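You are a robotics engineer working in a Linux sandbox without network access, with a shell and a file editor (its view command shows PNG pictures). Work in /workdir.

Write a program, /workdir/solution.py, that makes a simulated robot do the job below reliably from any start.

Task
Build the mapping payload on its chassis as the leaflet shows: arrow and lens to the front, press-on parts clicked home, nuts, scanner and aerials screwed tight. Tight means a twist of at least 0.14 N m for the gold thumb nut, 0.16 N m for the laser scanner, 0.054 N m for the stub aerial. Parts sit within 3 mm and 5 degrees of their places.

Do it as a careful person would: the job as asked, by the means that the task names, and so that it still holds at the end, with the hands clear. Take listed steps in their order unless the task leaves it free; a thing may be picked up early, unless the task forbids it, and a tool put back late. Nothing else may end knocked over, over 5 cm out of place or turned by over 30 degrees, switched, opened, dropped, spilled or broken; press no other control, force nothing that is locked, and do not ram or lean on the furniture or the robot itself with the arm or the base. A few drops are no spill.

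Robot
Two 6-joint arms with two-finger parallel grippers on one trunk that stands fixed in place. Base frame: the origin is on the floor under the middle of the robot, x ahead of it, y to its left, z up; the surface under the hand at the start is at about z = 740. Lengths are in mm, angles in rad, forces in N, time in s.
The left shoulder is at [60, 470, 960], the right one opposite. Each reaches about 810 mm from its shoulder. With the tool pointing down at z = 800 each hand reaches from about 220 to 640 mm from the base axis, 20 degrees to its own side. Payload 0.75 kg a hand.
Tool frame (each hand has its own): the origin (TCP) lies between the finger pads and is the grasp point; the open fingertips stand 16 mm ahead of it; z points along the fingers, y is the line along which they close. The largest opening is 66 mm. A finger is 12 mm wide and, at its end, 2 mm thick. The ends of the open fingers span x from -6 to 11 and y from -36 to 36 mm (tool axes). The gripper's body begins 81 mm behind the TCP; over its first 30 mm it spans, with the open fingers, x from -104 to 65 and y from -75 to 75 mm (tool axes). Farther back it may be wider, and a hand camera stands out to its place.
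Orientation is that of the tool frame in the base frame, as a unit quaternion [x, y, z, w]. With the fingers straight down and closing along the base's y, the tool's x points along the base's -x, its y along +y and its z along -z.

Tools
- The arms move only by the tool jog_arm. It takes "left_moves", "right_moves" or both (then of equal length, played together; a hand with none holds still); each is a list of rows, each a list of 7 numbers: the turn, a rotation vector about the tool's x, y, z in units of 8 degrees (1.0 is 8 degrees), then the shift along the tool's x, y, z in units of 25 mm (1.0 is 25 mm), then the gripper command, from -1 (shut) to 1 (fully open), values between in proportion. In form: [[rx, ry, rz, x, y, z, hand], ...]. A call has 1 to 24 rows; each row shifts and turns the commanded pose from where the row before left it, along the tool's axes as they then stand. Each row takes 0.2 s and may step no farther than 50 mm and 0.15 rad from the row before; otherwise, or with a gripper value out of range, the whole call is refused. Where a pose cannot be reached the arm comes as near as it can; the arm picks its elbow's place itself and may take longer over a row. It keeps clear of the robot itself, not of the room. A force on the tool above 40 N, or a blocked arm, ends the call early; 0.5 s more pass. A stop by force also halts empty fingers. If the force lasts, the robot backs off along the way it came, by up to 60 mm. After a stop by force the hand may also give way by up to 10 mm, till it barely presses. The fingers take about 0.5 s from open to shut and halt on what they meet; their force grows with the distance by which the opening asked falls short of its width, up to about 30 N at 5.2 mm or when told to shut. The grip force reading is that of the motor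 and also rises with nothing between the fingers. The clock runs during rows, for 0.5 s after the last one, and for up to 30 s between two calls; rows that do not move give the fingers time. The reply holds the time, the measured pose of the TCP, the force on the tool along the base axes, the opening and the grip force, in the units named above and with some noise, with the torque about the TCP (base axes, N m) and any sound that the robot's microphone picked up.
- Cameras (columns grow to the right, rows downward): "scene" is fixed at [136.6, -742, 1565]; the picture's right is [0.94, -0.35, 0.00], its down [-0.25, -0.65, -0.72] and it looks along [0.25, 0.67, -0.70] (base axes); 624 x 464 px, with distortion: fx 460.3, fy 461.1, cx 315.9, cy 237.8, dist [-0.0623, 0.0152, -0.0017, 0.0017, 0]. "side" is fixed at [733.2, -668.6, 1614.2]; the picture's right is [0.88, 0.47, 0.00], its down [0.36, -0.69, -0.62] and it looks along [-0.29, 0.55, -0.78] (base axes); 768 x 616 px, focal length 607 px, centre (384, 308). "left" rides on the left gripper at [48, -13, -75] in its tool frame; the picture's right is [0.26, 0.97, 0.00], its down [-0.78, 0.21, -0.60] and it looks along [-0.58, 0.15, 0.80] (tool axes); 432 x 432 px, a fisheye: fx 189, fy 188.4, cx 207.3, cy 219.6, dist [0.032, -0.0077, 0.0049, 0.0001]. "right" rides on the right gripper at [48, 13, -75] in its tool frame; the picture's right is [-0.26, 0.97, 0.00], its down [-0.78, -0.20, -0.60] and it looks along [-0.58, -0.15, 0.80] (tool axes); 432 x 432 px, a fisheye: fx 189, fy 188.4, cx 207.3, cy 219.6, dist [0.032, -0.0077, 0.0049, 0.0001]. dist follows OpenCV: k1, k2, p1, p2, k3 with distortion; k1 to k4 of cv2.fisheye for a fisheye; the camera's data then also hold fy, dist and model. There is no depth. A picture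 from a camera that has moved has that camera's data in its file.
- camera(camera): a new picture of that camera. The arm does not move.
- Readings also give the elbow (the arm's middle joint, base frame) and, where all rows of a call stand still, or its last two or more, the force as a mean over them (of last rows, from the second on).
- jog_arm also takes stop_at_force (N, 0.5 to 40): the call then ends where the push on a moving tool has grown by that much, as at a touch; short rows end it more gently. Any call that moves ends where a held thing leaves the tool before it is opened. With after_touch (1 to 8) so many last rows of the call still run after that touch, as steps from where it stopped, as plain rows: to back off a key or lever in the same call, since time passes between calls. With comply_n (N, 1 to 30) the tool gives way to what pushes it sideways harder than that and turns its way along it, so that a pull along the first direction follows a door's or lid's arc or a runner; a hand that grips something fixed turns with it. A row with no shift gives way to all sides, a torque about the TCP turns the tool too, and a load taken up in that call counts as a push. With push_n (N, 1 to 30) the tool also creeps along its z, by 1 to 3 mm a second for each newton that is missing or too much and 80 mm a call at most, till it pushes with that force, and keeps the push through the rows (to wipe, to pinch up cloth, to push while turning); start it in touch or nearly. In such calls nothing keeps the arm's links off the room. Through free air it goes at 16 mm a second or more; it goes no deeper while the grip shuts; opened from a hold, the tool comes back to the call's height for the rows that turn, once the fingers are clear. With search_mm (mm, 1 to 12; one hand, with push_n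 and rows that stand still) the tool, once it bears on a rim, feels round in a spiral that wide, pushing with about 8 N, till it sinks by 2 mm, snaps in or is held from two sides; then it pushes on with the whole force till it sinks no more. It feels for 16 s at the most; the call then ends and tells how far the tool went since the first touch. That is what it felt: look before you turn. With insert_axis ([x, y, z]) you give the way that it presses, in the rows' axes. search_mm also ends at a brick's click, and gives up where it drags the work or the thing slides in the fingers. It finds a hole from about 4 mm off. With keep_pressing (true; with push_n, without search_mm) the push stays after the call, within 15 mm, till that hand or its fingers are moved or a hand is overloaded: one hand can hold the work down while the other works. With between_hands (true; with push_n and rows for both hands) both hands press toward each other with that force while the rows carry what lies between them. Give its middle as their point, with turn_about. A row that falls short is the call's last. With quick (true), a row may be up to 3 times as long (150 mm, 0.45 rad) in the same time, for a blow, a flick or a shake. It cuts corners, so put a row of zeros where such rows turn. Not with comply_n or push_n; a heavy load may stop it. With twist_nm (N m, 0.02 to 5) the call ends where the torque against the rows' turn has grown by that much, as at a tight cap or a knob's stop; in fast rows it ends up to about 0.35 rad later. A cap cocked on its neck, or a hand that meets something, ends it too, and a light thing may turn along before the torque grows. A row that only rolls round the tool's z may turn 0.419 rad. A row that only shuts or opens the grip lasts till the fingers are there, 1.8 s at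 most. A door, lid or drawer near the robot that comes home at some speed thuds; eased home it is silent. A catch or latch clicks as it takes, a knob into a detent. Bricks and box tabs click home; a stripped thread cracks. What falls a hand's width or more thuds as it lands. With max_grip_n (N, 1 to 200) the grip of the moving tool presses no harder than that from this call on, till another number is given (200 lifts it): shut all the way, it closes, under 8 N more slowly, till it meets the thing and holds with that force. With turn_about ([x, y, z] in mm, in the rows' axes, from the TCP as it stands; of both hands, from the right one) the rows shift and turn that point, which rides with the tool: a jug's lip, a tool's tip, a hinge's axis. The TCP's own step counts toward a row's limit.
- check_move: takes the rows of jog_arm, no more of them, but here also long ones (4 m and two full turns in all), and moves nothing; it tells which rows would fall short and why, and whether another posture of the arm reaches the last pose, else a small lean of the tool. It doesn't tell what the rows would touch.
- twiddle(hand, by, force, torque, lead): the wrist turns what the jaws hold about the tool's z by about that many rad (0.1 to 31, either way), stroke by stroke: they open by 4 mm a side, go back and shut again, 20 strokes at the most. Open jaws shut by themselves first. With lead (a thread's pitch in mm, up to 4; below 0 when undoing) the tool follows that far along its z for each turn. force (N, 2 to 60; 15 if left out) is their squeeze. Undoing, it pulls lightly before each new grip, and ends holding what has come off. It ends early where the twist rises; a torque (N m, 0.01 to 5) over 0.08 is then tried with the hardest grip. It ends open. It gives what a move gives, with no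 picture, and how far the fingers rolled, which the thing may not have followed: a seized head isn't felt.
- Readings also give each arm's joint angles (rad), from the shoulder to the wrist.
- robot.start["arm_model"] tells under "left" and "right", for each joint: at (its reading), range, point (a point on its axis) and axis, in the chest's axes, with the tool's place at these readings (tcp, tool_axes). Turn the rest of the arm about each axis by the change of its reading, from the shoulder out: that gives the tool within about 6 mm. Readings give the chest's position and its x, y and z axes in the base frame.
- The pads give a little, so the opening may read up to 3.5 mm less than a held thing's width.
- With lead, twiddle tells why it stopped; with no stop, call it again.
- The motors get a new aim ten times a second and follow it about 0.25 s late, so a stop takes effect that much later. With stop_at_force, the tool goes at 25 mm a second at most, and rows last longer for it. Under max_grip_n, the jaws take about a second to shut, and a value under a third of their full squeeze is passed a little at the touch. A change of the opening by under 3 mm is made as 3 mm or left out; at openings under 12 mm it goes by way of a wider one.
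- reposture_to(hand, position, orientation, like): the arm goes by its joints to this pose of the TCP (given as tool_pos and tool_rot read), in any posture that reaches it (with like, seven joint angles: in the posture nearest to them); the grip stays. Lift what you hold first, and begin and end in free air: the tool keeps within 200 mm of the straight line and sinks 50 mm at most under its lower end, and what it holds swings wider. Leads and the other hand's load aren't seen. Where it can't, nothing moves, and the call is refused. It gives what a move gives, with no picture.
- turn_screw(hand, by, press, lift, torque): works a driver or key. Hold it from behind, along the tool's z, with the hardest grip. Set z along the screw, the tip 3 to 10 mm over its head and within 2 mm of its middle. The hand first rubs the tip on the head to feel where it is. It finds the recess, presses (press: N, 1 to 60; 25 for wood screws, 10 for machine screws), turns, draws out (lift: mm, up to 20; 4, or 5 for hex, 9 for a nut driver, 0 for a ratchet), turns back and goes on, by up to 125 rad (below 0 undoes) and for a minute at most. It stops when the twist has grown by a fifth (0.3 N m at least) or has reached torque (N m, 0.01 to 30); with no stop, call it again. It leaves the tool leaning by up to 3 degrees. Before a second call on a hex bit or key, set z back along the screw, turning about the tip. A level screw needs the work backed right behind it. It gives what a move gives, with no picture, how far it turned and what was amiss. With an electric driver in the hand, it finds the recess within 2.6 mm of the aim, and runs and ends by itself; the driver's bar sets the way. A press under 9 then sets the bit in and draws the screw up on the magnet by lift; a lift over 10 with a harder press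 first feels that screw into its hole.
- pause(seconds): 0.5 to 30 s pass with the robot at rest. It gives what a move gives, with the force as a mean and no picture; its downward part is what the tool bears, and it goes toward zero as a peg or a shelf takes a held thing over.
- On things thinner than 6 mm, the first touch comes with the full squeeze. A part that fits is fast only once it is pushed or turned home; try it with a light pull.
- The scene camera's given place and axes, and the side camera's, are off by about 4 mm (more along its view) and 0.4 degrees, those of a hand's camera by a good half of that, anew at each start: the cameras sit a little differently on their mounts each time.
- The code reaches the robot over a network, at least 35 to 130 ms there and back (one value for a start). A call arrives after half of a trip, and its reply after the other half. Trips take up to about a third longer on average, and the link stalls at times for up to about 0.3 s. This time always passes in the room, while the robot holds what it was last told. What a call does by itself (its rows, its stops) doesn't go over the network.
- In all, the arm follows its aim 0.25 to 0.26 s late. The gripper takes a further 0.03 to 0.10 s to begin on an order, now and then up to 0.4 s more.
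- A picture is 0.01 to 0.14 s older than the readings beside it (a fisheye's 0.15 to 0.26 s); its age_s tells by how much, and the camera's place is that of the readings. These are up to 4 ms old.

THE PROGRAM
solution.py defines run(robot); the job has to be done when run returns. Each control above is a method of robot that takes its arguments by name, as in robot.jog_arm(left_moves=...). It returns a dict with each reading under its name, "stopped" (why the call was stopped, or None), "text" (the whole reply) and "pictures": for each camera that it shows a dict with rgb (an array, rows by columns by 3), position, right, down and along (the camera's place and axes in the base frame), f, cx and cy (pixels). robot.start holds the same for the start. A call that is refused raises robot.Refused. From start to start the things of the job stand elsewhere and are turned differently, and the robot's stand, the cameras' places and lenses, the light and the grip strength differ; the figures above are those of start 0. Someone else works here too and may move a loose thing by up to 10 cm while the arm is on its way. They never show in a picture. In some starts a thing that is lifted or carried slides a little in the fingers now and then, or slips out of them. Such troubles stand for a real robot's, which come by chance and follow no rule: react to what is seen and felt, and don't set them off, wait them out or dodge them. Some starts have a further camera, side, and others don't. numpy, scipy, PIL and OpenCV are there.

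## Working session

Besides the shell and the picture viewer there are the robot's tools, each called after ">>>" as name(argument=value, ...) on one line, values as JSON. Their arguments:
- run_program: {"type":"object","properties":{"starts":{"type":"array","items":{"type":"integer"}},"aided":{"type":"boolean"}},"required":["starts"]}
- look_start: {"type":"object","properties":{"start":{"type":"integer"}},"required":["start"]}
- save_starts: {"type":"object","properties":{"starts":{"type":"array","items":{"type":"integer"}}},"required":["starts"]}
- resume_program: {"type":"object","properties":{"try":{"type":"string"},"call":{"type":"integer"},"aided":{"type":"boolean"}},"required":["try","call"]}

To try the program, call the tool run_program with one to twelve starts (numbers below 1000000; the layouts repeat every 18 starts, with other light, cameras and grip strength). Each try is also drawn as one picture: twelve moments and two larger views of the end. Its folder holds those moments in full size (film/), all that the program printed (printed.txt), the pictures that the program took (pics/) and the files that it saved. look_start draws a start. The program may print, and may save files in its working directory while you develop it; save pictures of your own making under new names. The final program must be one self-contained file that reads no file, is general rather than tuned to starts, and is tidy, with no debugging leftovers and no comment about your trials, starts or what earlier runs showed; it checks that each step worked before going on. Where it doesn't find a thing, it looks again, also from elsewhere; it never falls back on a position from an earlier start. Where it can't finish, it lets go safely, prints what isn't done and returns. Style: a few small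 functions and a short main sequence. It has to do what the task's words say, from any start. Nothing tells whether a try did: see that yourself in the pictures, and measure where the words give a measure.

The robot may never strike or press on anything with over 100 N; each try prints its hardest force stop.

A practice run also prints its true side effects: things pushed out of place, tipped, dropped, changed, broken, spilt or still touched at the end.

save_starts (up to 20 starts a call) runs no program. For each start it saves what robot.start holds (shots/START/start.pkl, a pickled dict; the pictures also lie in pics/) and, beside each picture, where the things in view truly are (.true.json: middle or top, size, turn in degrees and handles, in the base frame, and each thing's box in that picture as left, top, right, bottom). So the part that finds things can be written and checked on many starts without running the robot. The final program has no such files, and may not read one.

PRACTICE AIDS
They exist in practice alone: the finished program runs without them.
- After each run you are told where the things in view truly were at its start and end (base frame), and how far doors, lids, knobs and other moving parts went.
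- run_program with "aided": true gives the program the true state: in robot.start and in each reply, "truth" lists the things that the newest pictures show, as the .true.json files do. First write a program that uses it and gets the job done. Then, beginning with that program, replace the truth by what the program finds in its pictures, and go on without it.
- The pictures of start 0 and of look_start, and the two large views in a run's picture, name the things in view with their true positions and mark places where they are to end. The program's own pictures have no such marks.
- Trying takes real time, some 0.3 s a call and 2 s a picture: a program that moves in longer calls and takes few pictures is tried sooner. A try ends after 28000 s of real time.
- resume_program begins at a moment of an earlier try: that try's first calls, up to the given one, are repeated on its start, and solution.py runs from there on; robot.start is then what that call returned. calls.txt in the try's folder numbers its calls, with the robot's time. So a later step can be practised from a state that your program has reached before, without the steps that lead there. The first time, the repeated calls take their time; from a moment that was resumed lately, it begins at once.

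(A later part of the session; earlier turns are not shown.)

```bash
cd /workdir && cat src/e_world.py
```

```text
# ----------------------------------------------------------------------------
# What the robot believes: one Kalman filter over the arms' errors and all poses
# ----------------------------------------------------------------------------

OFFSETS, GIVE, STRAY, CAMERA = slice(0, 6), slice(6, 12), slice(12, 18), slice(18, 24)
STRAY_SPREAD = np.array([0.001, 0.0012, 0.0015, 0.003, 0.003, 0.003])
ARM_SPREAD = np.r_[[0.015, 0.015, 0.02, 0.04, 0.035, 0.04], [0, 0.001, 0.002, 0.008, 0.008, 0], STRAY_SPREAD, [2.2] * 3, [0.004] * 3]
CHANCE = np.random.default_rng(1).normal(size=(1500, 6))


def spread(across, height, tilt, yaw):
    """The covariance of a pose from its errors in mm and degrees."""
    return np.diag([across, across, height, *np.radians([tilt, tilt, yaw])]) ** 2


def both(rotation):
    return np.kron(np.eye(2), rotation[:3, :3])


def lever(arm):
    """Carries a small motion from one point of a body to another, arm away."""
    out = np.eye(6)
    out[:3, 3:] = np.cross(np.eye(3), arm).T
    return out


class Thing:
    """Something on the table, or in a hand; then its place is kept in the tool frame."""

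    def __init__(self, kind, shape, pose, slot):
        self.kind, self.form, self.place, self.slot = kind, shape, pose, slot
        self.holder, self.built, self.lost = None, False, False

    @property
    def shape(self):
        return squashed_damper(max(round(self.holder.gap), 9)) if self.holder and self.kind == "damper" else self.form

    @property
    def pose(self):
        return self.holder.pose @ self.place if self.holder else self.place

    @property
    def centre(self):
        return carry(self.pose, self.shape.centre)


class Hand(Arm):
    """An arm with what the pictures have shown of its errors."""

    def __init__(self, robot, side, slot):
        super().__init__(robot, side)
        self.slot, self.errors, self.seen_at, self.load = slot, np.zeros(24), self.joints.copy(), None

    def error(self, joints):
        return self.errors[OFFSETS] + self.errors[GIVE] * weight_torques(self.side, joints) + self.errors[STRAY]

    def read(self, reply):
        super().read(reply)
        self.known = None

    @property
    def true_joints(self):
        return self.joints + self.error(self.joints)

    @property
    def pose(self):
        if self.known is None:
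            self.known = tool_pose(self.side, self.true_joints)
        return self.known

    def joints_for(self, pose):
        joints = solve(self.side, pose)
        return joints - self.error(joints)


def located(picture, scene, index, doubt):
    """Fits a thing of the scene to the picture within its doubt: pose, quality, and the weighted edge equations."""
    shape, guess = scene[index]
    edges = Edges(picture, scene, index, 120)
    if len(edges.points) < 10:
        return None
    points, _, normals, gain = edges.placed(guess)
    slope = np.c_[gain, np.cross(points - guess[:3, 3], gain)]
    blur = np.sqrt(((slope @ doubt) * slope).sum(1).mean())
    starts = [guess]
    if blur > 2:
        steps = CHANCE[:int(min(40 * blur ** 2, 1500))] @ np.linalg.cholesky(doubt).T
        moved = points[:, None] + steps[:, :3] + np.cross(steps[:, 3:], (points - guess[:3, 3])[:, None])
        pixels = picture.project(moved)
        rises = sum(picture.colours(pixels, image) * normals[:, None, k:k + 1] for k, image in enumerate(picture.slopes))
        starts += [nudged(guess, steps[k]) for k in np.argsort(-edges.likeness(rises).mean(0))[:3]]
    fits = [settled(picture, scene, index, start, doubt, blur > 1) for start in starts]
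    return max(fits, key=lambda fit: fit[1])


def settled(picture, scene, index, pose, doubt, wide):
    shape, guess = scene[index]
    pull, scene = np.linalg.inv(doubt), list(scene)
    for reach, widths in [(6, (3, 2, 1.4)), (3, (1.4, 1, 0.7)), (2, (0.7, 0.6))][0 if wide else 1:]:
        scene[index] = shape, pose
        edges = Edges(picture, scene, index, int(np.clip(6 * shape.radius, 150, 450)))
        if len(edges.points) < 10:
            return pose, 0.0, None, None
        points, pixels, normals, gain = edges.placed(pose)
        places, weights = edges.search(pixels, normals, reach)
        slope, step = np.c_[gain, np.cross(points - pose[:3, 3], gain)], np.zeros(6)
        for width in np.repeat(widths, 2):
            offsets, trust = matched(places, weights, slope @ step, width)
            weight = trust / (width ** 2 + (0.25 * norm(gain)) ** 2) / 3
            firm = (slope.T * weight) @ slope
            step = np.linalg.solve(firm + pull, (slope.T * weight) @ offsets + pull @ difference(pose, guess))
        pose = nudged(pose, step)
    return pose, trust.mean(), firm, (slope.T * weight) @ (offsets - slope @ step)


class World:
    def __init__(self, robot):
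        self.robot, self.things = robot, []
        self.hands = [Hand(robot, side, slice(24 * i, 24 * i + 24)) for i, side in enumerate(SHOULDER)]
        self.doubt = np.diag(np.tile(ARM_SPREAD, 2) ** 2 + 1e-14)

    def add(self, kind, pose, doubt, shape=None):
        size = len(self.doubt)
        thing = Thing(kind, shape or SHAPES[kind], pose, slice(size, size + 6))
        self.doubt = np.pad(self.doubt, (0, 6))
        self.things.append(thing)
        self.reset(thing, pose, doubt)
        return thing

    def reset(self, thing, pose, doubt, holder=None):
        """Starts anew with a thing at this pose in the base frame, on its own or held."""
        frame = inverse(holder.pose) if holder else np.eye(4)
        thing.place, thing.holder, thing.lost = frame @ pose, holder, False
        self.doubt[thing.slot], self.doubt[:, thing.slot] = 0, 0
        self.doubt[thing.slot, thing.slot] = both(frame) @ doubt @ both(frame).T

    def attach(self, thing, base, seat, doubt):
        """Fixes a thing at its seat on another, so that what is seen of one tells of both."""
        self.reset(thing, base.pose @ seat, doubt)
        link = lever(thing.pose[:3, 3] - base.pose[:3, 3])
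        shared = link @ self.doubt[base.slot]
        self.doubt[thing.slot] += shared
        self.doubt[:, thing.slot] += shared.T
        self.doubt[thing.slot, thing.slot] += shared[:, base.slot] @ link.T

    def loosen(self, thing, slide, swivel):
        """Allows for a held part having slid (mm) and swivelled (degrees) between the pads."""
        link = lever(thing.place[:3, 3] - PAD)
        self.doubt[thing.slot, thing.slot] += link @ np.diag([slide, 0.1 * slide, slide, *np.radians(swivel * np.array([0.25, 1, 0.25]))]) ** 2 @ link.T

    def between(self, thing, base):
        """The covariance of a thing's pose as against another's."""
        slope = self.thing_slope(thing) - lever(thing.pose[:3, 3] - base.pose[:3, 3]) @ self.thing_slope(base)
        return slope @ self.doubt @ slope.T

    def hand_slope(self, hand, point):
        """How a point that rides on a hand moves with the filter's state."""
        slope = np.zeros((6, len(self.doubt)))
        joints = jacobian(hand.side, hand.true_joints, point)
        slope[:, hand.slot][:, :18] = np.c_[joints, joints * weight_torques(hand.side, hand.joints), joints]
        return slope

    def thing_slope(self, thing):
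        slope = self.hand_slope(thing.holder, thing.pose[:3, 3]) if thing.holder else np.zeros((6, len(self.doubt)))
        slope[:, thing.slot] = both(thing.holder.pose) if thing.holder else np.eye(6)
        return slope

    def camera_slope(self, hand, point):
        slope = self.hand_slope(hand, point)
        slope[:, hand.slot][:, CAMERA] = lever(point - self.camera_pose(hand)[:3, 3]) @ both(hand.pose)
        return slope

    @staticmethod
    def camera_pose(hand):
        return hand.pose @ nudged(MOUNT[hand.side], hand.errors[CAMERA])

    def forget_stray(self):
        """The play in the joints is drawn anew as they move."""
        for hand in self.hands:
            kept = np.exp(-np.abs(hand.joints - hand.seen_at).max() / 0.3 - 0.01)
            slots = np.arange(len(self.doubt))[hand.slot][STRAY]
            self.doubt[slots] *= kept
            self.doubt[:, slots] *= kept
            self.doubt[slots, slots] += (1 - kept ** 2) * STRAY_SPREAD ** 2
            hand.errors[STRAY] *= kept
            hand.seen_at, hand.known = hand.joints.copy(), None

    def shoot(self, hand, data=None):
        data = data or self.robot.camera(camera=hand.side)["pictures"][hand.side]
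        picture = Picture(data)
        hand.joints = solve(hand.side, picture.pose @ inverse(MOUNT[hand.side]))
        self.forget_stray()
        picture.hand, picture.pose = hand, self.camera_pose(hand)
        return picture

    def scene(self, hand):
        """The things that are known, then the looking hand's fingers, then the other hand."""
        other = self.hands[hand is self.hands[0]]
        return ([(thing.shape, thing.pose) for thing in self.things if not thing.lost]
                + [(fingers_shape(round(hand.gap * 2) / 2), hand.pose), (hand_shape(other.side, round(other.gap)), other.pose)])

    def fit(self, picture, thing):
        """Finds a thing (None: the fingers) near where it is believed to be, and learns from it. Returns the quality."""
        hand, scene = picture.hand, self.scene(picture.hand)
        picture.pose = self.camera_pose(hand)
        index = [t for t in self.things if not t.lost].index(thing) if thing else len(scene) - 2
        shape, pose = scene[index]
        slope = (self.thing_slope(thing) if thing else self.hand_slope(hand, pose[:3, 3])) - self.camera_slope(hand, pose[:3, 3])
        sight = carry(pose, shape.centre) - picture.pose[:3, 3]
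        floor = spread(0.12, 0.12, 9 / shape.radius, 7 / shape.radius)
        floor[:3, :3] += np.outer(sight, sight) * ((0.1 + 0.001 * norm(sight)) / shape.radius) ** 2
        found = located(picture, scene, index, slope @ self.doubt @ slope.T + floor)
        if found is None or found[1] < (0.18 if thing and thing.holder else 0.3):
            return found[1] if found else None
        fitted, quality, firm, rest = found
        sizes, axes = np.linalg.eigh(firm + 1e-6 * np.eye(6))
        root = (axes * np.sqrt(sizes)).T
        self.update(root @ slope, root @ difference(pose, fitted) + axes.T @ rest / np.sqrt(sizes), np.eye(6) + root @ floor @ root.T)
        return quality

    def update(self, slope, miss, noise):
        """A Kalman step; a measure far from what was expected counts for less."""
        expected = slope @ self.doubt @ slope.T
        self.surprise = miss @ np.linalg.solve(expected + noise, miss)
        gain = np.linalg.solve(expected + noise * max(1, self.surprise / 12), slope @ self.doubt).T
        change = gain @ miss
        self.doubt -= gain @ slope @ self.doubt
        self.doubt = (self.doubt + self.doubt.T) / 2
        for hand in self.hands:
            hand.errors += change[hand.slot]
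            hand.known = None
        for thing in self.things:
            thing.place = nudged(thing.place, change[thing.slot])
```

```bash
cd /workdir && cat src/g_plan.py src/h_skills.py
```

```text
# ----------------------------------------------------------------------------
# Planning: which arm takes a part, by which grip, and by way of which spots
# ----------------------------------------------------------------------------

Grip = collections.namedtuple("Grip", "pose width cost")
Hold = collections.namedtuple("Hold", "hand grip part")
Leg = collections.namedtuple("Leg", "cost take put last")
DOWN = turn("y", 180)
REGRIP = 3.0


def grips(spot, width, azimuths, floor=None, inset=4.5, most=55, cost=0.0):
    """Grips on a spot of a part, closing along y turned by each azimuth, leaning by up to most degrees.

    The fingertips go inset beyond the spot or, given a floor, down to that height on the part."""
    out = []
    for azimuth, lean in itertools.product(azimuths, range(-most, most + 1, 5)):
        sine, cosine = abs(np.sin(np.radians(lean))), np.cos(np.radians(lean))
        depth = inset if floor is None else (spot[2] - floor - 5 * sine) / cosine
        out.append(Grip(shift(*spot) @ turn("z", azimuth) @ turn("y", lean) @ DOWN @ shift(*(depth * UP - TIP)), width, cost))
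    return out


ALONG_X, ALONG_Y, ALL_ROUND = (90, 270), (0, 180), range(0, 360, 10)
GRIPS = {
    "damper": [g._replace(cost=3.0 * (g.pose[2, 0] > -0.3)) for g in grips((0, 0, 8), 16, [0], inset=4.5, most=135)],
    "deck": [g for y in (0, 15, -15, 30, -30) for g in grips((0, y, 2.5), 58, ALONG_X, floor=0.5, cost=abs(y) / 30)],
    "board": [g for y in (0, 18, -18, 25, -25) for g in grips((0, y, 4), 45, ALONG_X, floor=1.0, cost=abs(y) / 30)],
    "heat sink": grips((0, 0, 10), 40, ALONG_X, floor=4) + grips((0, 0, 10), 40, ALONG_Y, floor=4),
    "fan": grips((0, 0, 6), 40, [0], floor=1.5),
    "motion sensor": grips((0, 0, 13), 22, ALONG_X, floor=7) + grips((0, 0, 13), 20, ALONG_Y, floor=7),
    "camera": grips((0, 0, 20), 22, ALONG_Y, floor=13) + grips((-8.2, 0, 18), 40.4, ALONG_X, most=135, cost=0.3),
    "bridge": [g for y in (0, 15, -15, 30, -30) for g in grips((0, y, 44), 48, ALONG_X, inset=4, cost=abs(y) / 30)],
    "nut": grips((0, 0, 8), 20, [0], floor=2.5),
    "scanner": grips((0, 0, 45), 56, [0], inset=5),
    "marker": grips((0, 0, 13), 16, [0]),
    "drive": [g for z in (28, 35) for g in grips((-1.5, 0, z), 34, ALONG_Y, inset=4, most=135)] + grips((0, 0, 35), 12, ALONG_X),
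    "aerial": grips((0, 0, 32), 13.5, [0]),
}


def rough_grips(thing):
    """Grips from any side that are good enough to bring a part to a better spot."""
    if thing.kind == "deck":
        return [g for y in DECK_STUDS for g in grips((0, y, 28), 4.6, ALL_ROUND, inset=12)]
    if thing.kind == "bridge" and thing.pose[2, 2] > 0.9:
        return grips((0, 0, 50), 9.4, ALL_ROUND, floor=46.5)
    out = []
    for azimuth in ALL_ROUND:
        points = carry(turn("z", -azimuth) @ thing.pose, thing.shape.points)
        low, high = points.min(0), points.max(0)
        for floor, offset in itertools.product((low[2] + 1.5, high[2] - 6), (0, 0.2, -0.2)) if high[1] - low[1] < 57 else ():
            spot = np.r_[(low + high)[:2] / 2, floor + 3] + [offset * (high[0] - low[0]), 0, 0]
            out += grips(carry(turn("z", azimuth), spot), high[1] - low[1], [azimuth], floor, cost=3 * abs(offset) + 0.4 * (floor > low[2] + 2))
    return [grip._replace(pose=inverse(thing.pose) @ grip.pose) for grip in out]


def variants(kind):
    period = SYMMETRY.get(kind, 360) or 15
    return np.array([turn("z", angle) for angle in range(0, 360, period)])


class Field:
    """A shape's distances on a grid, to look many points up at once."""

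    def __init__(self, shape, step):
        self.low, self.step = (shape.low - 12).astype(np.float32), step
        xs, ys, zs = (np.arange(a, b + 12, step) for a, b in zip(self.low, shape.high))
        plane = np.stack(np.meshgrid(0, ys, zs, indexing="ij"), -1).reshape(-1, 3)
        self.values = np.array([shape.distance(plane + [x, 0, 0]).reshape(len(ys), -1) for x in xs], np.float32)

    def __call__(self, points):
        cells = ((points - self.low) / self.step + 0.5).astype(np.int16).clip(0, np.array(self.values.shape, np.int16) - 1)
        return self.values[cells[..., 0], cells[..., 1], cells[..., 2]]


@functools.lru_cache(None)
def hand_fields():
    solids = hand_shape("right", 0).solids
    return Field(Shape(solids[0:4:2]), 1.0), Field(Shape(solids[4:]), 3.0)


def room(side, tools, gaps, points):
    """How near the hand comes to any of the points, for each tool pose and opening."""
    finger, body = hand_fields()
    found = np.full(len(tools), 12.0)
    for first in range(0, len(tools) * (len(points) > 0), 64):
        some = slice(first, first + 64)
        local = (points - tools[some, None, :3, 3]).astype(np.float32) @ tools[some, :3, :3].astype(np.float32)
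        local[..., 1] *= 1 if side == "right" else -1
        found[some] = body(local).min(1) - 3
        local[..., 1] = np.abs(local[..., 1]) - gaps[some, None] / 2
        found[some] = np.minimum(found[some], finger(local).min(1))
    return found


def above_table(side, tools, gaps):
    """How far the fingertips stay above the table, and the rest of the hand off the table and the robot's body."""
    points = hand_shape(side, 0).points
    x, z = (tools[:, k, :3] @ points.T + tools[:, k, 3:] for k in (0, 2))
    fingers, off_body = points[:, 2] > -60, np.maximum(x - 195, z - 850 - 300 * (np.abs(tools[:, 1, 3:]) > 330))
    return z[:, fingers].min(1) - np.abs(tools[:, 2, 1]) * gaps / 2 - TABLE_Z, np.minimum(np.where(fingers, np.inf, z - TABLE_Z), off_body + 3).min(1)


def obstacles(world, near, but=(), reach=230):
    """Points on all that stands about a spot, the nearest closest together."""
    points = np.vstack([carry(t.pose, t.shape.skin) for t in world.things if t not in but and not t.lost and not t.holder])
    away = norm((points - near)[:, :2])
    points, away = points[away < reach], away[away < reach]
    cells = np.c_[away < 55, (points / np.where(away < 55, 2.0, 6.0)[:, None]).round()]
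    return points[np.unique(cells, axis=0, return_index=True)[1]]


def strain(hand, tools):
    """The cost of tool poses to the arm: infinite out of reach, high when stretched or leaning far."""
    joints = solve(hand.side, tools) - hand.errors[OFFSETS]
    lean = np.arccos(np.clip(-tools[..., 2, 2], -1, 1))
    return np.where(leeway(joints) > 0, 0.6 * lean ** 2 + 1.2 * np.exp(-leeway(joints) / 0.15), np.inf)


@functools.lru_cache(None)
def firm_grips(kind):
    """The grips of a kind that keep clear of the part itself."""
    poses, widths, _ = (np.array(column) for column in zip(*GRIPS[kind]))
    clear = np.minimum(*(room(side, poses, widths + 6, SHAPES[kind].skin) for side in SHOULDER)) > 1
    return list(itertools.compress(GRIPS[kind], clear))


class Station:
    """A pose of a part, with the cost of holding it there for each arm and grip."""

    def __init__(self, world, thing, pose, slack=14, rough=None):
        self.world, self.thing, self.pose, self.checked = world, thing, pose, False
        self.grips = rough or firm_grips(thing.kind)
        self.parts = pose[None] if rough else pose @ variants(thing.kind)
        poses, widths, costs = (np.array(column) for column in zip(*self.grips))
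        self.tools = (self.parts[:, None] @ poses).reshape(-1, 4, 4)
        self.gaps = np.tile(np.minimum(widths + slack, 66), len(self.parts))
        self.each = np.full((2, len(self.tools)), np.inf)
        for each, hand in zip(self.each, world.hands):
            free = np.flatnonzero((self.tools[:, 2, 2] < -0.4) & (norm(self.tools[:, :3, 3] - HAND * self.tools[:, :3, 2] - SHOULDER[hand.side]) < 606))
            if len(free):
                tips, body = above_table(hand.side, self.tools[free], self.gaps[free])
                near = np.where((tips > 0.2) & (body > 3), np.exp(-(body.clip(3) - 3) / 5), np.inf)
                each[free] = strain(hand, self.tools[free]) + near + costs[free % len(costs)] / 2

    @property
    def cost(self):
        return self.each.reshape(2, len(self.parts), -1).min(1)

    def check(self):
        """Adds what it costs to come near other things."""
        points = obstacles(self.world, carry(self.pose, self.thing.shape.centre), [self.thing])
        for costs, hand in zip(self.each, self.world.hands):
            free = np.isfinite(costs)
            left = room(hand.side, self.tools[free], self.gaps[free], points)
            costs[free] += np.where(left > -1.2, 3 * np.exp(-left / 2.5) + 8 * (left < 0.4), np.inf)
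        self.checked = True
        return self

    def hold(self, arm, grip):
        variant = self.each[arm].reshape(len(self.parts), -1)[:, grip].argmin()
        return Hold(self.world.hands[arm], self.grips[grip], self.parts[variant])


def free_spots(world, thing):
    """A few open spots of the table: good for the left arm, for the right one, and for both."""
    spots = np.array(list(itertools.product(range(240, 601, 20), range(-440, 441, 20))), float)
    points = obstacles(world, np.zeros(3), [thing], np.inf)
    tree = cKDTree(points[:, :2])
    size = np.sort(thing.shape.high - thing.shape.low)[1] / 2
    opening = np.minimum(tree.query(spots)[0] - size, 110)
    misses = [np.abs(norm(spots - shoulder[:2]) - 450) for shoulder in SHOULDER.values()]
    chosen = []
    for miss in (np.maximum(*misses), *misses):
        score = np.where(opening > 18, opening - 0.7 * miss, -np.inf)
        for _ in range(3):
            for spot in chosen:
                score[norm(spots - spot) < 55] = -np.inf
            if np.isfinite(score.max()):
                chosen.append(spots[score.argmax()])
    return chosen, points


def rests(world, thing):
    """Poses on open spots of the table, where the part can be put down and taken anew."""
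    spots, points = free_spots(world, thing)
    ways = [turn("z", yaw) for yaw in range(0, SYMMETRY.get(thing.kind, 360) or 1, 30)]
    if thing.pose[2, 2] < 0.7:
        ways += [turn("z", yaw) @ shift(*-thing.centre[:2], -TABLE_Z) @ thing.pose for yaw in range(0, 360, 30)]
    poses = [shift(*spot, TABLE_Z) @ way for spot, way in itertools.product(spots, ways)]
    low, high = thing.shape.low - 14, thing.shape.high + 14
    return [pose for pose in poses for local in [carry(inverse(pose), points)] if not ((local > low) & (local < high)).all(1).any()]


def lowest(costs):
    return np.unravel_index(costs.argmin(), costs.shape)


def onward(stations, goal):
    """For each station: the cost from there to the goal, with a further regrip at most, and the stations that this leans on."""
    costs = np.array([station.cost for station in stations])
    direct = (costs + goal.cost).min((1, 2))
    second = costs + direct[:, None, None] + REGRIP
    by_second = (costs + second.min(0)).reshape(len(costs), -1)
    helpers = second.argmin(0).ravel()[by_second.argmin(1)]
    leaning = [[station, stations[k]] if far < near else [station] for station, k, far, near in zip(stations, helpers, by_second.min(1), direct)]
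    return np.minimum(direct, by_second.min(1)), leaning


def first_leg(start, puts, stations, goal, limit):
    """The cheapest way to take the part and put it on one of the stations, if it costs less than limit in all."""
    while True:
        costs, leaning = onward(stations, goal)
        totals = start.cost + np.array([put.cost for put in puts]) + costs[:, None, None] + REGRIP
        index, arm, grip = lowest(totals)
        unchecked = [station for station in [puts[index], *leaning[index]] if not station.checked]
        if totals.min() >= limit:
            return None
        if not unchecked:
            return Leg(totals.min(), start.hold(arm, grip), puts[index].hold(arm, grip), False)
        unchecked[0].check()


def plan(world, thing, seat):
    """The first leg of the cheapest way of a part to its seat."""
    start, goal = Station(world, thing, thing.pose).check(), Station(world, thing, seat, 8).check()
    best = lowest(start.cost + goal.cost)
    leg = Leg((start.cost + goal.cost)[best], start.hold(*best), goal.hold(*best), True)
    stations = [Station(world, thing, pose) for pose in rests(world, thing)] if leg.cost > REGRIP + 1 else []
    if stations:
        leg = first_leg(start, stations, stations, goal, leg.cost) or leg
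    rough = rough_grips(thing) if stations and start.cost.min() > 2.5 else []
    if rough:
        costs = Station(world, thing, thing.pose, 12, rough).check().cost.min(0)
        rough = [rough[k] for k in np.argsort(costs)[:12]]
        alike = [s for s in stations if s.pose[2, :3] @ thing.pose[2, :3] > 0.85]
        puts = [Station(world, thing, s.pose, 12, rough) for s in stations]
        for put, station in zip(puts, stations):
            put.each += 1.5 if station in alike else np.inf
        leg = first_leg(Station(world, thing, thing.pose, 12, rough).check(), puts, stations, goal, leg.cost) or leg
    return leg
# ----------------------------------------------------------------------------
# Moving and looking
# ----------------------------------------------------------------------------

def height_map(world, margin):
    """Looks up the top of all that stands within margin of some points."""
    heights = np.full((240, 320), TABLE_Z, np.float32)
    heights[:36] = 840

    def cells(points):
        return tuple(np.moveaxis(((points[..., :2] + [0, 800]) / 5).astype(int).clip(0, [239, 319]), -1, 0))

    for thing in world.things:
        if not thing.holder and not thing.lost:
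            points = carry(thing.pose, thing.shape.skin)
            np.maximum.at(heights, cells(points), points[:, 2])
    heights = cv2.dilate(heights, cv2.getStructuringElement(cv2.MORPH_ELLIPSE, (2 * (margin // 5) + 1,) * 2))
    return lambda points: heights[cells(points)]


def route(world, hand, goal, margin=25):
    """Joints that take the tool up, over all that is in the way, and down to the goal."""
    ends = np.array([hand.true_joints, solve(hand.side, goal)])
    count = int(max(norm(goal[:3, 3] - hand.pose[:3, 3]) / 15, np.abs(ends[1] - ends[0]).max() / 0.08)) + 2
    tools = np.array([tool_pose(hand.side, joints) for joints in np.linspace(*ends, count)])
    tools[:, :3, 3] = np.linspace(hand.pose[:3, 3], goal[:3, 3], count)
    skin = hand_shape(hand.side, round(max(hand.gap, hand.opening))).skin[::4]
    if hand.load:
        skin = np.vstack([skin, carry(hand.load.place, hand.load.shape.skin)])
    points = skin @ tools[:, :3, :3].swapaxes(1, 2) + tools[:, None, :3, 3]
    needed = tools[:, 2, 3] + (height_map(world, margin)(points) + margin - points[..., 2]).max(1).clip(0)
    tools[:, 2, 3] = np.minimum(np.maximum.accumulate(needed), np.maximum.accumulate(needed[::-1])[::-1])
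    tools = np.concatenate([line(hand.pose, tools[0]), tools[1:-1], line(tools[-1], goal)])
    path = np.unwrap(solve(hand.side, tools), axis=0).clip(LOWEST - 0.12, HIGHEST + 0.04)
    return [joints - hand.error(joints) for joints in path]


def line(start, end, spacing=8):
    """Tool poses along the straight way between two."""
    step = difference(start, end)
    return np.array([nudged(start, k * step) for k in np.linspace(0, 1, int(norm(step[:3]) / spacing) + 2)])


def travel(world, hand, goal):
    hand.follow(route(world, hand, goal), pace=0.07)


def glide(hand, goal, pace=0.025, rest=1, free=True):
    """Takes the tool straight to a pose."""
    hand.follow([hand.joints_for(pose) for pose in line(hand.pose, goal)[1:]], pace, rest, free)


def settle(hand, goal, point, slack, tries=3):
    """Comes down on a pose, anew if a point of the tool misses its place by more than slack (across, up)."""
    for left in range(tries - 1, -1, -1):
        glide(hand, goal)
        miss = carry(hand.pose, point) - carry(goal, point)
        if not left or (norm(miss[:2]) < slack[0] and abs(miss[2]) < slack[1]):
            return miss
        glide(hand, shift(z=8) @ goal, rest=0)


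def viewpoint(world, hand, target, distance, swing=0, lean=0, roll=0):
    """A tool pose within reach from which the camera sees a point past the fingertips, or None.

    The angles count from the way the arm reaches out; the lean is changed as far as need be."""
    leans = np.arange(-30, 66, 5)
    behind = shift(*(distance * np.array([0.2, 0, -0.98]) - MOUNT[hand.side][:3, 3]))
    spot = shift(*target) @ turn("z", heading(target - SHOULDER[hand.side]) + swing)
    tools = np.array([spot @ turn("y", -angle) @ DOWN @ turn("z", roll) @ behind for angle in leans])
    points = hand_shape(hand.side, 66).skin[::4] @ tools[:, :3, :3].swapaxes(1, 2) + tools[:, None, :3, 3]
    free = (points[..., 2] - height_map(world, 20)(points)).min(1) > 20
    costs = np.where(free & (leeway(solve(hand.side, tools)) > 0.1), np.abs(leans - lean), np.inf)
    return tools[costs.argmin()] if np.isfinite(costs.min()) else None


def look(world, hand, *things):
    """Takes a picture and fits the things to it; tells how well each of them fits."""
    picture = world.shoot(hand)
    return [world.fit(picture, thing) for thing in things]


def park(world, hand):
    sign = np.sign(SHOULDER[hand.side][1])
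    spot = shift(300, 450 * sign, 960) @ DOWN
    if norm(hand.pose[:3, 3] - spot[:3, 3]) > 40:
        travel(world, hand, spot)


def calibrate(world, hand):
    """Learns an arm's errors by looking at the chassis from all round."""
    middle = carry(world.chassis.pose, [0, 60 * np.sign(SHOULDER[hand.side][1]), PLATE_Z])
    for view in [(260, 0, 10, 0), (220, 40, 25, 0), (200, 20, 25, 80), (190, -40, 35, 20), (200, -20, 15, -80), (200, 0, 30, -150), (170, 0, 45, 0)]:
        pose = viewpoint(world, hand, middle, *view)
        if pose is not None:
            travel(world, hand, pose)
            look(world, hand, None, world.chassis)
```

```bash
cd /workdir && cat src/i_handle.py harness.py e4.py build.py
```

```text
# ----------------------------------------------------------------------------
# Taking parts up, setting them down and pressing them home
# ----------------------------------------------------------------------------

class Setback(Exception):
    """A step did not go as meant; the part has to be found and tried anew."""


def other(world, hand):
    return world.hands[hand is world.hands[0]]


def take(world, thing, hold):
    """Grips a part and lifts it."""
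    hand, grip = hold.hand, hold.grip
    park(world, other(world, hand))
    thing.place = thing.place @ min(variants(thing.kind), key=lambda v: norm(difference(thing.pose @ v, hold.part)[3:]))
    hand.opening = min(grip.width + 14, 66)
    clear = carry(thing.pose, thing.shape.points)[:, 2].max() - carry(thing.pose @ grip.pose, TIP)[2]
    travel(world, hand, shift(z=clear + 22) @ thing.pose @ grip.pose)
    if (look(world, hand, thing)[0] or 0) < 0.3:
        raise Setback(f"the {thing.kind} is not where it was")
    glide(hand, shift(z=12) @ thing.pose @ grip.pose)
    look(world, hand, thing)
    miss = settle(hand, thing.pose @ grip.pose, TIP, (1.3, 1.0))
    look(world, hand, thing)
    hand.grip(0)
    note(world, "take", thing.kind, hand.side, "miss", miss, "gap", hand.gap, "of", grip.width)
    centred = inverse(hand.pose) @ thing.pose
    centred[1, 3] -= carry(centred @ grip.pose, TIP)[1]
    world.reset(thing, hand.pose @ centred, spread(0.3, 0.3, 1, 1), hand)
    world.loosen(thing, 2.0 if thing.kind == "damper" else 1.0, 4)
    hand.load = thing
    glide(hand, shift(z=30) @ hand.pose)
    before = thing.place
    note(world, "held", look(world, hand, thing)[0], difference(before, thing.place) * [1, 1, 1, 57, 57, 57], "gap", hand.gap)


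def bear(hand, point, force, rest=3):
    """Pushes straight down on a point of the base frame, from where the joints were last led."""
    torques = jacobian(hand.side, hand.true_joints, point)[2] * -force / 1000
    aim = hand.aimed(hand.goal, hand.way) + torques / STIFFNESS
    hand.send([(hand.aim + aim) / 2] * (rest > 0) + [aim] * max(rest, 1))


def relax(hand):
    """Takes the push off, and leaves the tool where it is."""
    hand.goal, hand.way = hand.joints.copy(), np.zeros(6)
    hand.send(np.linspace(hand.aim, hand.aimed(hand.goal, hand.way), 3)[1:])


def let_go(world, hand, slack=8):
    thing = hand.load
    relax(hand)
    hand.grip(hand.gap + 2 + slack)
    world.reset(thing, thing.pose, spread(1.5, 1.5, 2, 3))
    hand.load = None
    glide(hand, shift(z=30) @ hand.pose)


def set_down(world, thing, hold):
    """Puts the held part on the table."""
    hand = hold.hand
    travel(world, hand, shift(z=20) @ hold.part @ inverse(thing.place))
    world.loosen(thing, 1.5, 3)
    look(world, hand, thing)
    glide(hand, shift(z=6) @ hold.part @ inverse(thing.place))
    glide(hand, shift(z=-1) @ hold.part @ inverse(thing.place), free=False)
    bear(hand, thing.centre, 1.5)
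    note(world, "set down", difference(hold.part, thing.pose) * [1, 1, 1, 57, 57, 57])
    where = thing.pose[:2, 3] - hold.part[:2, 3]
    let_go(world, hand, 12)
    world.reset(thing, shift(*where) @ hold.part, spread(2.5, 0.2, 0.3, 8))
    note(world, "lies", look(world, hand, thing)[0])


class Fitting:
    """A held part on its way into its seat on a base. Offsets count outward from the arm, across, and up."""

    def __init__(self, world, thing, base, seat):
        self.world, self.thing, self.base, self.seat, self.hand = world, thing, base, seat, thing.holder
        self.axes = turn("z", heading((base.pose @ seat)[:3, 3] - SHOULDER[self.hand.side]))[:3, :3]

    def tool(self, *offset):
        return shift(*self.axes @ offset) @ self.base.pose @ self.seat @ inverse(self.thing.place)

    @property
    def offset(self):
        return (self.thing.pose - self.base.pose @ self.seat)[:3, 3] @ self.axes

    def hover(self, rim):
        """Comes near in stages, looking at the part and its base."""
        travel(self.world, self.hand, self.tool(-6, 0, rim + 25))
        self.world.loosen(self.thing, 1.0, 2)
        look(self.world, self.hand, self.thing, self.base)
        glide(self.hand, self.tool(-6, 0, rim + 9))
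        look(self.world, self.hand, self.thing, self.base)

    def lean_on(self, force, *offset, rest=1):
        """Leads the part to an offset while it bears down."""
        goal = self.hand.joints_for(self.tool(*offset))
        self.hand.way = np.where(np.abs(goal - self.hand.goal) > 3e-4, np.sign(goal - self.hand.goal), self.hand.way)
        self.hand.way[1], self.hand.goal = 1, goal
        bear(self.hand, self.thing.pose[:3, 3], force, rest)

    def sweep(self, rim, lane, reach=3.0, force=3.0):
        """Sets the part on the rim short of the opening and slides it outward; tells whether it dropped in."""
        glide(self.hand, self.tool(-reach - 3, lane, rim + 9), rest=0)
        glide(self.hand, self.tool(-reach - 1, lane, rim + 3))
        lane -= np.clip(self.offset[1] - lane, -1, 1) / 2
        glide(self.hand, self.tool(-reach - 0.5, lane, rim - 2), rest=0, free=False)
        self.lean_on(force, -reach - 0.5, lane, min(self.offset[2], rim - 1))
        top, track = self.offset[2], [self.offset]
        for ahead in np.arange(-reach + 0.5, reach + 3):
            self.lean_on(force, ahead, lane, self.offset[2], rest=0)
            track.append(self.offset)
            top = max(top, self.offset[2])
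            if self.offset[2] < min(top - 2.2, rim) or self.offset[0] > reach or self.offset[0] < ahead - 3:
                break
        note(self.world, "sweep", lane, " ".join("(%.1f %.1f %.1f)" % tuple(t) for t in track))
        return self.offset[2] < min(max(top, rim - 0.8) - 2.2, rim)

    def enter(self, rim):
        self.hover(rim)
        for lane in (0, 1.8, -1.8, 0.6, -0.6, 3.4, -3.4):
            if self.sweep(rim, lane):
                return
            glide(self.hand, self.tool(*self.offset[:2], rim + 10), rest=0, free=False)
        raise Setback(f"the {self.thing.kind} does not go in")


def press(world, thing, base, seat, most=21):
    """Follows the held part down into its mate and pushes till it snaps."""
    hand = thing.holder

    def off():
        return difference(base.pose @ seat, thing.pose) * [1, 1, 1, 57, 57, 57]

    hand.sounds.clear()
    while off()[2] > 3:
        height = off()[2]
        glide(hand, shift(*off()[:2], max(height - 8, 1)) @ base.pose @ seat @ inverse(thing.place), rest=0, free=False)
        bear(hand, thing.pose[:3, 3], 3)
        note(world, "sink", off(), hand.force)
        if off()[2] > height - 1:
            break
    hand.goal = hand.joints.copy()
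    for force in range(6, most + 1, 3):
        bear(hand, thing.pose[:3, 3], force)
        note(world, "press", force, off(), hand.force, hand.sounds, hand.reply["stopped"] or "")
        if hand.sounds or hand.reply["stopped"]:
            break
    look(world, hand, thing, base)
    return bool(hand.sounds)


def pokes(spot):
    """Tool poses that set the lowest corner of the shut fingertips on a spot of a part."""
    return [Grip(shift(*spot) @ turn("z", azimuth) @ turn("y", lean) @ DOWN @ shift(*-TIP + [np.clip(lean / 3, -4.6, 4.6), 0, 0]), 0, 0)
            for azimuth in ALL_ROUND for lean in range(-60, 61, 5)]


def push_on(world, thing, spot, most=24):
    """Presses on a spot of a part with the shut fingertips; tells whether it snapped."""
    station = Station(world, thing, thing.pose, 0, pokes(spot)).check()
    hand, grip, _ = station.hold(*lowest(station.cost))
    park(world, other(world, hand))
    hand.opening = 0
    travel(world, hand, shift(z=20) @ thing.pose @ grip.pose)
    look(world, hand, thing)
    settle(hand, shift(z=3) @ thing.pose @ grip.pose, TIP, (1.2, 2.0))
    hand.sounds.clear()
    glide(hand, shift(z=-1) @ thing.pose @ grip.pose, rest=0, free=False)
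    for force in range(6, most + 1, 3):
        bear(hand, carry(thing.pose, spot), force)
        note(world, "push", force, hand.side, difference(thing.pose @ grip.pose, hand.pose) * [1, 1, 1, 57, 57, 57], hand.force, hand.sounds, hand.reply["stopped"] or "")
        if hand.sounds or hand.reply["stopped"]:
            break
    relax(hand)
    glide(hand, shift(z=25) @ hand.pose)
    return bool(hand.sounds)
# ---- development harness (logging, checkpoints, truth) ----
import pickle,time,io,traceback
np.set_printoptions(precision=2,suppress=True,linewidth=200)
NAMES={'marker ball':'marker','sensor deck':'deck','red heat sink':'heat sink','orange motion sensor':'motion sensor','blue bridge':'bridge','blue damper':'damper','computer board':'board','small fan':'fan','white camera':'camera','gold thumb nut':'nut','laser scanner':'scanner','red data drive':'drive','stub aerial':'aerial'}
def truth_pose(t):
    k=NAMES[t['name']]; sh=SHAPES[k]; R=turn('z',t['yaw']+90)
    if t['tilt']>80 and k in LYING: R=turn('z',t['yaw']+{'damper':180,'drive':270,'camera':180}[k])@LYING[k]; R[:3,3]=0
    T=shift(*t['centre'])@R@shift(*-sh.centre)
    if k not in('deck','aerial'): T[2,3]=740+(LYING[k][2,3] if t['tilt']>80 and k in LYING else 0)
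    return k,T
def listed(t): return t['things'] if isinstance(t,dict) else (t or [])
class Logged:
    def __init__(s,robot,n=0):
        s.robot=robot; s.start=robot.start; s.Refused=robot.Refused; s.n=n; s.f=open('log.pkl','wb'); s.world=None; s.truth=listed(robot.start.get('truth')); s.clock=0
    def put(s,**k): pickle.dump(dict(n=s.n,**k),s.f); s.f.flush()
    def __getattr__(s,name):
        if name.startswith('_'): raise AttributeError(name)
        def call(**k):
            r=getattr(s.robot,name)(**k); s.n+=1; s.clock=r.get('clock',s.clock)
            if r.get('truth'): s.truth=listed(r['truth'])
            s.put(what=name,args=k,reply={a:b for a,b in r.items() if a!='pictures' or name=='camera'},aims={h.side:h.aim.copy() for h in s.world.hands} if s.world else None)
            return r
        return call
_fit=World.fit
def _logfit(w,pic,thing,*a,**k):
    before=(thing or pic.hand).pose.copy(); cam0=w.camera_pose(pic.hand); w.surprise=-1; q=_fit(w,pic,thing,*a,**k)
    if isinstance(w.robot,Logged):
        w.robot.put(what='fit',side=pic.hand.side,kind=thing.kind if thing else 'fingers',q=q,surprise=w.surprise,before=before,cam0=cam0,after=(thing or pic.hand).pose.copy(),cam=w.camera_pose(pic.hand),
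            tool=pic.hand.pose.copy(),gap=pic.hand.gap,things=[(t.kind,t.pose.copy()) for t in w.things if not t.lost],index=[t for t in w.things if not t.lost].index(thing) if thing else -1)
    return q
World.fit=_logfit
def note(w,*a):
    t=' '.join(('%.2f'%x if isinstance(x,float) else str(x)) for x in a); w.robot.put(what='note',text=t)
    with open('notes.txt','a') as f: f.write('%d %.0fs %s\n'%(w.robot.n,w.robot.clock,t))
class _P(pickle.Pickler):
    def persistent_id(s,o):
        if isinstance(o,Logged): return ('robot',)
        if isinstance(o,Shape):
            for k,v in SHAPES.items():
                if v is o: return ('shape',k)
        if isinstance(o,type) and o.__name__ in('World','Hand','Thing','Shape','Solid','Grip','Hold','Leg'): return ('class',o.__name__)
def save(w,name,**extra):
    with open('ck_%s.pkl'%name,'wb') as f: _P(f).dump((w.robot.n,w,extra))
    note(w,'CHECKPOINT',name,'call',w.robot.n)
def load(rb,path):
    class U(pickle.Unpickler):
        def persistent_load(s,p): return rb if p[0]=='robot' else SHAPES[p[1]] if p[0]=='shape' else globals()[p[1]]
    n,w,extra=U(open(path,'rb')).load()
    if isinstance(rb,Logged): rb.n=n; rb.world=w
    return w,extra
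def said(h):
    t=h.reply['text']; return ' | '.join(l for l in t.split('\n') if l and not l.startswith(('left_','right_','clock','chest')))[:400]
def truth_world(rb):
    w=World(rb); rb.world=w; th=rb.truth; ae=[t for t in th if 'aerial' in t['name']][0]['centre']
    w.chassis=w.add('chassis',shift(ae[0]-17,ae[1]+301,740),spread(2,.2,.05,.1))
    for t in th:
        if t['name'] not in NAMES: continue
        k,T=truth_pose(t); w.add(k,T,spread(1.5,.2,.3,2) if k not in('deck','aerial') else spread(2,2,3,2))
        if k=='aerial': w.add(k,shift(0,-48)@T,spread(3,1,1,3))
    return w
def run(robot):
    rb=Logged(robot)
    try: experiment(rb)
    except Exception: print(traceback.format_exc()[-900:])
def refind(w,h,x):
    glide(h,shift(z=80)@h.pose); w.shoot(h)
    c=[truth_pose(t)[1] for t in w.robot.truth if NAMES.get(t['name'])==x.kind]
    c=[T for T in c if all(norm(T[:3,3]-t.pose[:3,3])>15 for t in w.things if t is not x and t.kind==x.kind)]
    if c: w.reset(x,min(c,key=lambda T:norm(T[:3,3]-x.pose[:3,3])),spread(3,.2,.3,3))
    if x.kind=='damper':
        pic=w.shoot(h); c0=x.centre; sc=w.scene(h); ix=w.things.index(x); best=[]
        for a in range(0,360,30):
            sc[ix]=(x.shape,shift(*c0[:2],740)@turn('z',a)@shift(-2.6)@LYING['damper']); best.append(located(pic,sc,ix,spread(3,.2,.3,10)) or (None,0))
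        w.reset(x,max(best,key=lambda b:b[1])[0],spread(3,.2,.3,3))
    note(w,'REFIND',x.kind,len(c),x.pose[:3,3])
JOB=[('damper','chassis',shift(x,y,PLATE_Z),6) for x,y in DAMPER_PINS]+[('deck','chassis',shift(z=PLATE_Z+16),5.5),('board','deck',shift(z=3),4.6),('heat sink','board',shift(z=9.3),6.7),('fan','heat sink',shift(z=13.3),4),
 ('camera','deck',shift(0,-78,3),4.5),('motion sensor','deck',shift(0,79,3),4.5),('bridge','deck',shift(z=3),58.6)]
SPOTS={'damper':[(0,0,21.2)],'deck':[(0,99,3),(0,-99,3)],'board':[(0,0,9.3)],'heat sink':[(0,0,13.3)],'fan':[(0,0,10.3)],'camera':[(0,0,29.6)],'motion sensor':[(0,0,19.5)],'marker':[(0,0,21)],'drive':[(0,0,43.7)]}
def build(w,i,kind,base,seat,rim):
    base=[t for t in w.things if t.kind==base][0]
    x=min([t for t in w.things if t.kind==kind and not t.built],key=lambda t:norm(t.centre-(base.pose@seat)[:3,3]))
    for leg in range(6):
        c,a,b,done=plan(w,x,base.pose@seat); h=a.hand
        note(w,'PLAN',kind,c,h.side,done,(a.part@a.grip.pose)[:3,2],(b.part@b.grip.pose)[:3,2],(b.part@b.grip.pose)[:3,0])
        if not np.isfinite(c): return False
        try: take(w,x,a)
        except Setback:
            refind(w,h,x); continue
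        if done: break
        set_down(w,x,b)
    var=inverse(base.pose)@b.part
    save(w,'held%d'%i,var=var)
    seek(w,x,base,var,rim,min(rim-1.3,4.5))
    ok=press(w,x,base,var); let_go(w,h); w.attach(x,base,var,spread(.5,.7,.5,.5)); x.built=True
    if not ok:
        save(w,'loose%d'%i); note(w,'loose',*look(w,h,base,x),difference(base.pose@var,x.pose)*[1,1,1,57,57,57])
        for spot in SPOTS.get(kind,[]): ok=push_on(w,x,spot) or ok
    note(w,'built',ok,*look(w,h,base,x),difference(base.pose@var,x.pose)*[1,1,1,57,57,57])
    return ok or i>3
def experiment(rb):
    if CK: w,ex=load(rb,CK)
    else:
        w=truth_world(rb)
        for h in w.hands: park(w,h)
        for h in w.hands:
            calibrate(w,h); park(w,h); note(w,h.side,h.errors[:6]*1e3,h.errors[18:21])
    for i,j in enumerate(JOB):
        if i<FIRST: continue
        save(w,'step%d'%i)
        if not build(w,i,*j) or i==LAST: break
    save(w,'end')
    for h in w.hands:
        if not h.load: park(w,h)
CK=None; FIRST=0; LAST=99
"""python3 build.py [exp-file]: writes solution.py from src (and the dev harness when an experiment is named)."""
import glob,sys
parts=sorted(glob.glob('/workdir/src/[a-y]_*.py'))
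text='\n\n'.join(open(f).read().strip('\n')+'\n' for f in parts)
if len(sys.argv)>1:
    text="import os\nos.environ['OMP_NUM_THREADS']=os.environ['OPENBLAS_NUM_THREADS']='1'\n"+text+'\n\n'+open('/workdir/harness.py').read()+'\n\n'+open(sys.argv[1]).read()
    for a in sys.argv[2:]: text+='\n'+a+'\n'
compile(text,'solution.py','exec'); open('/workdir/solution.py','w').write(text); print(len(text.splitlines()),'lines')
```

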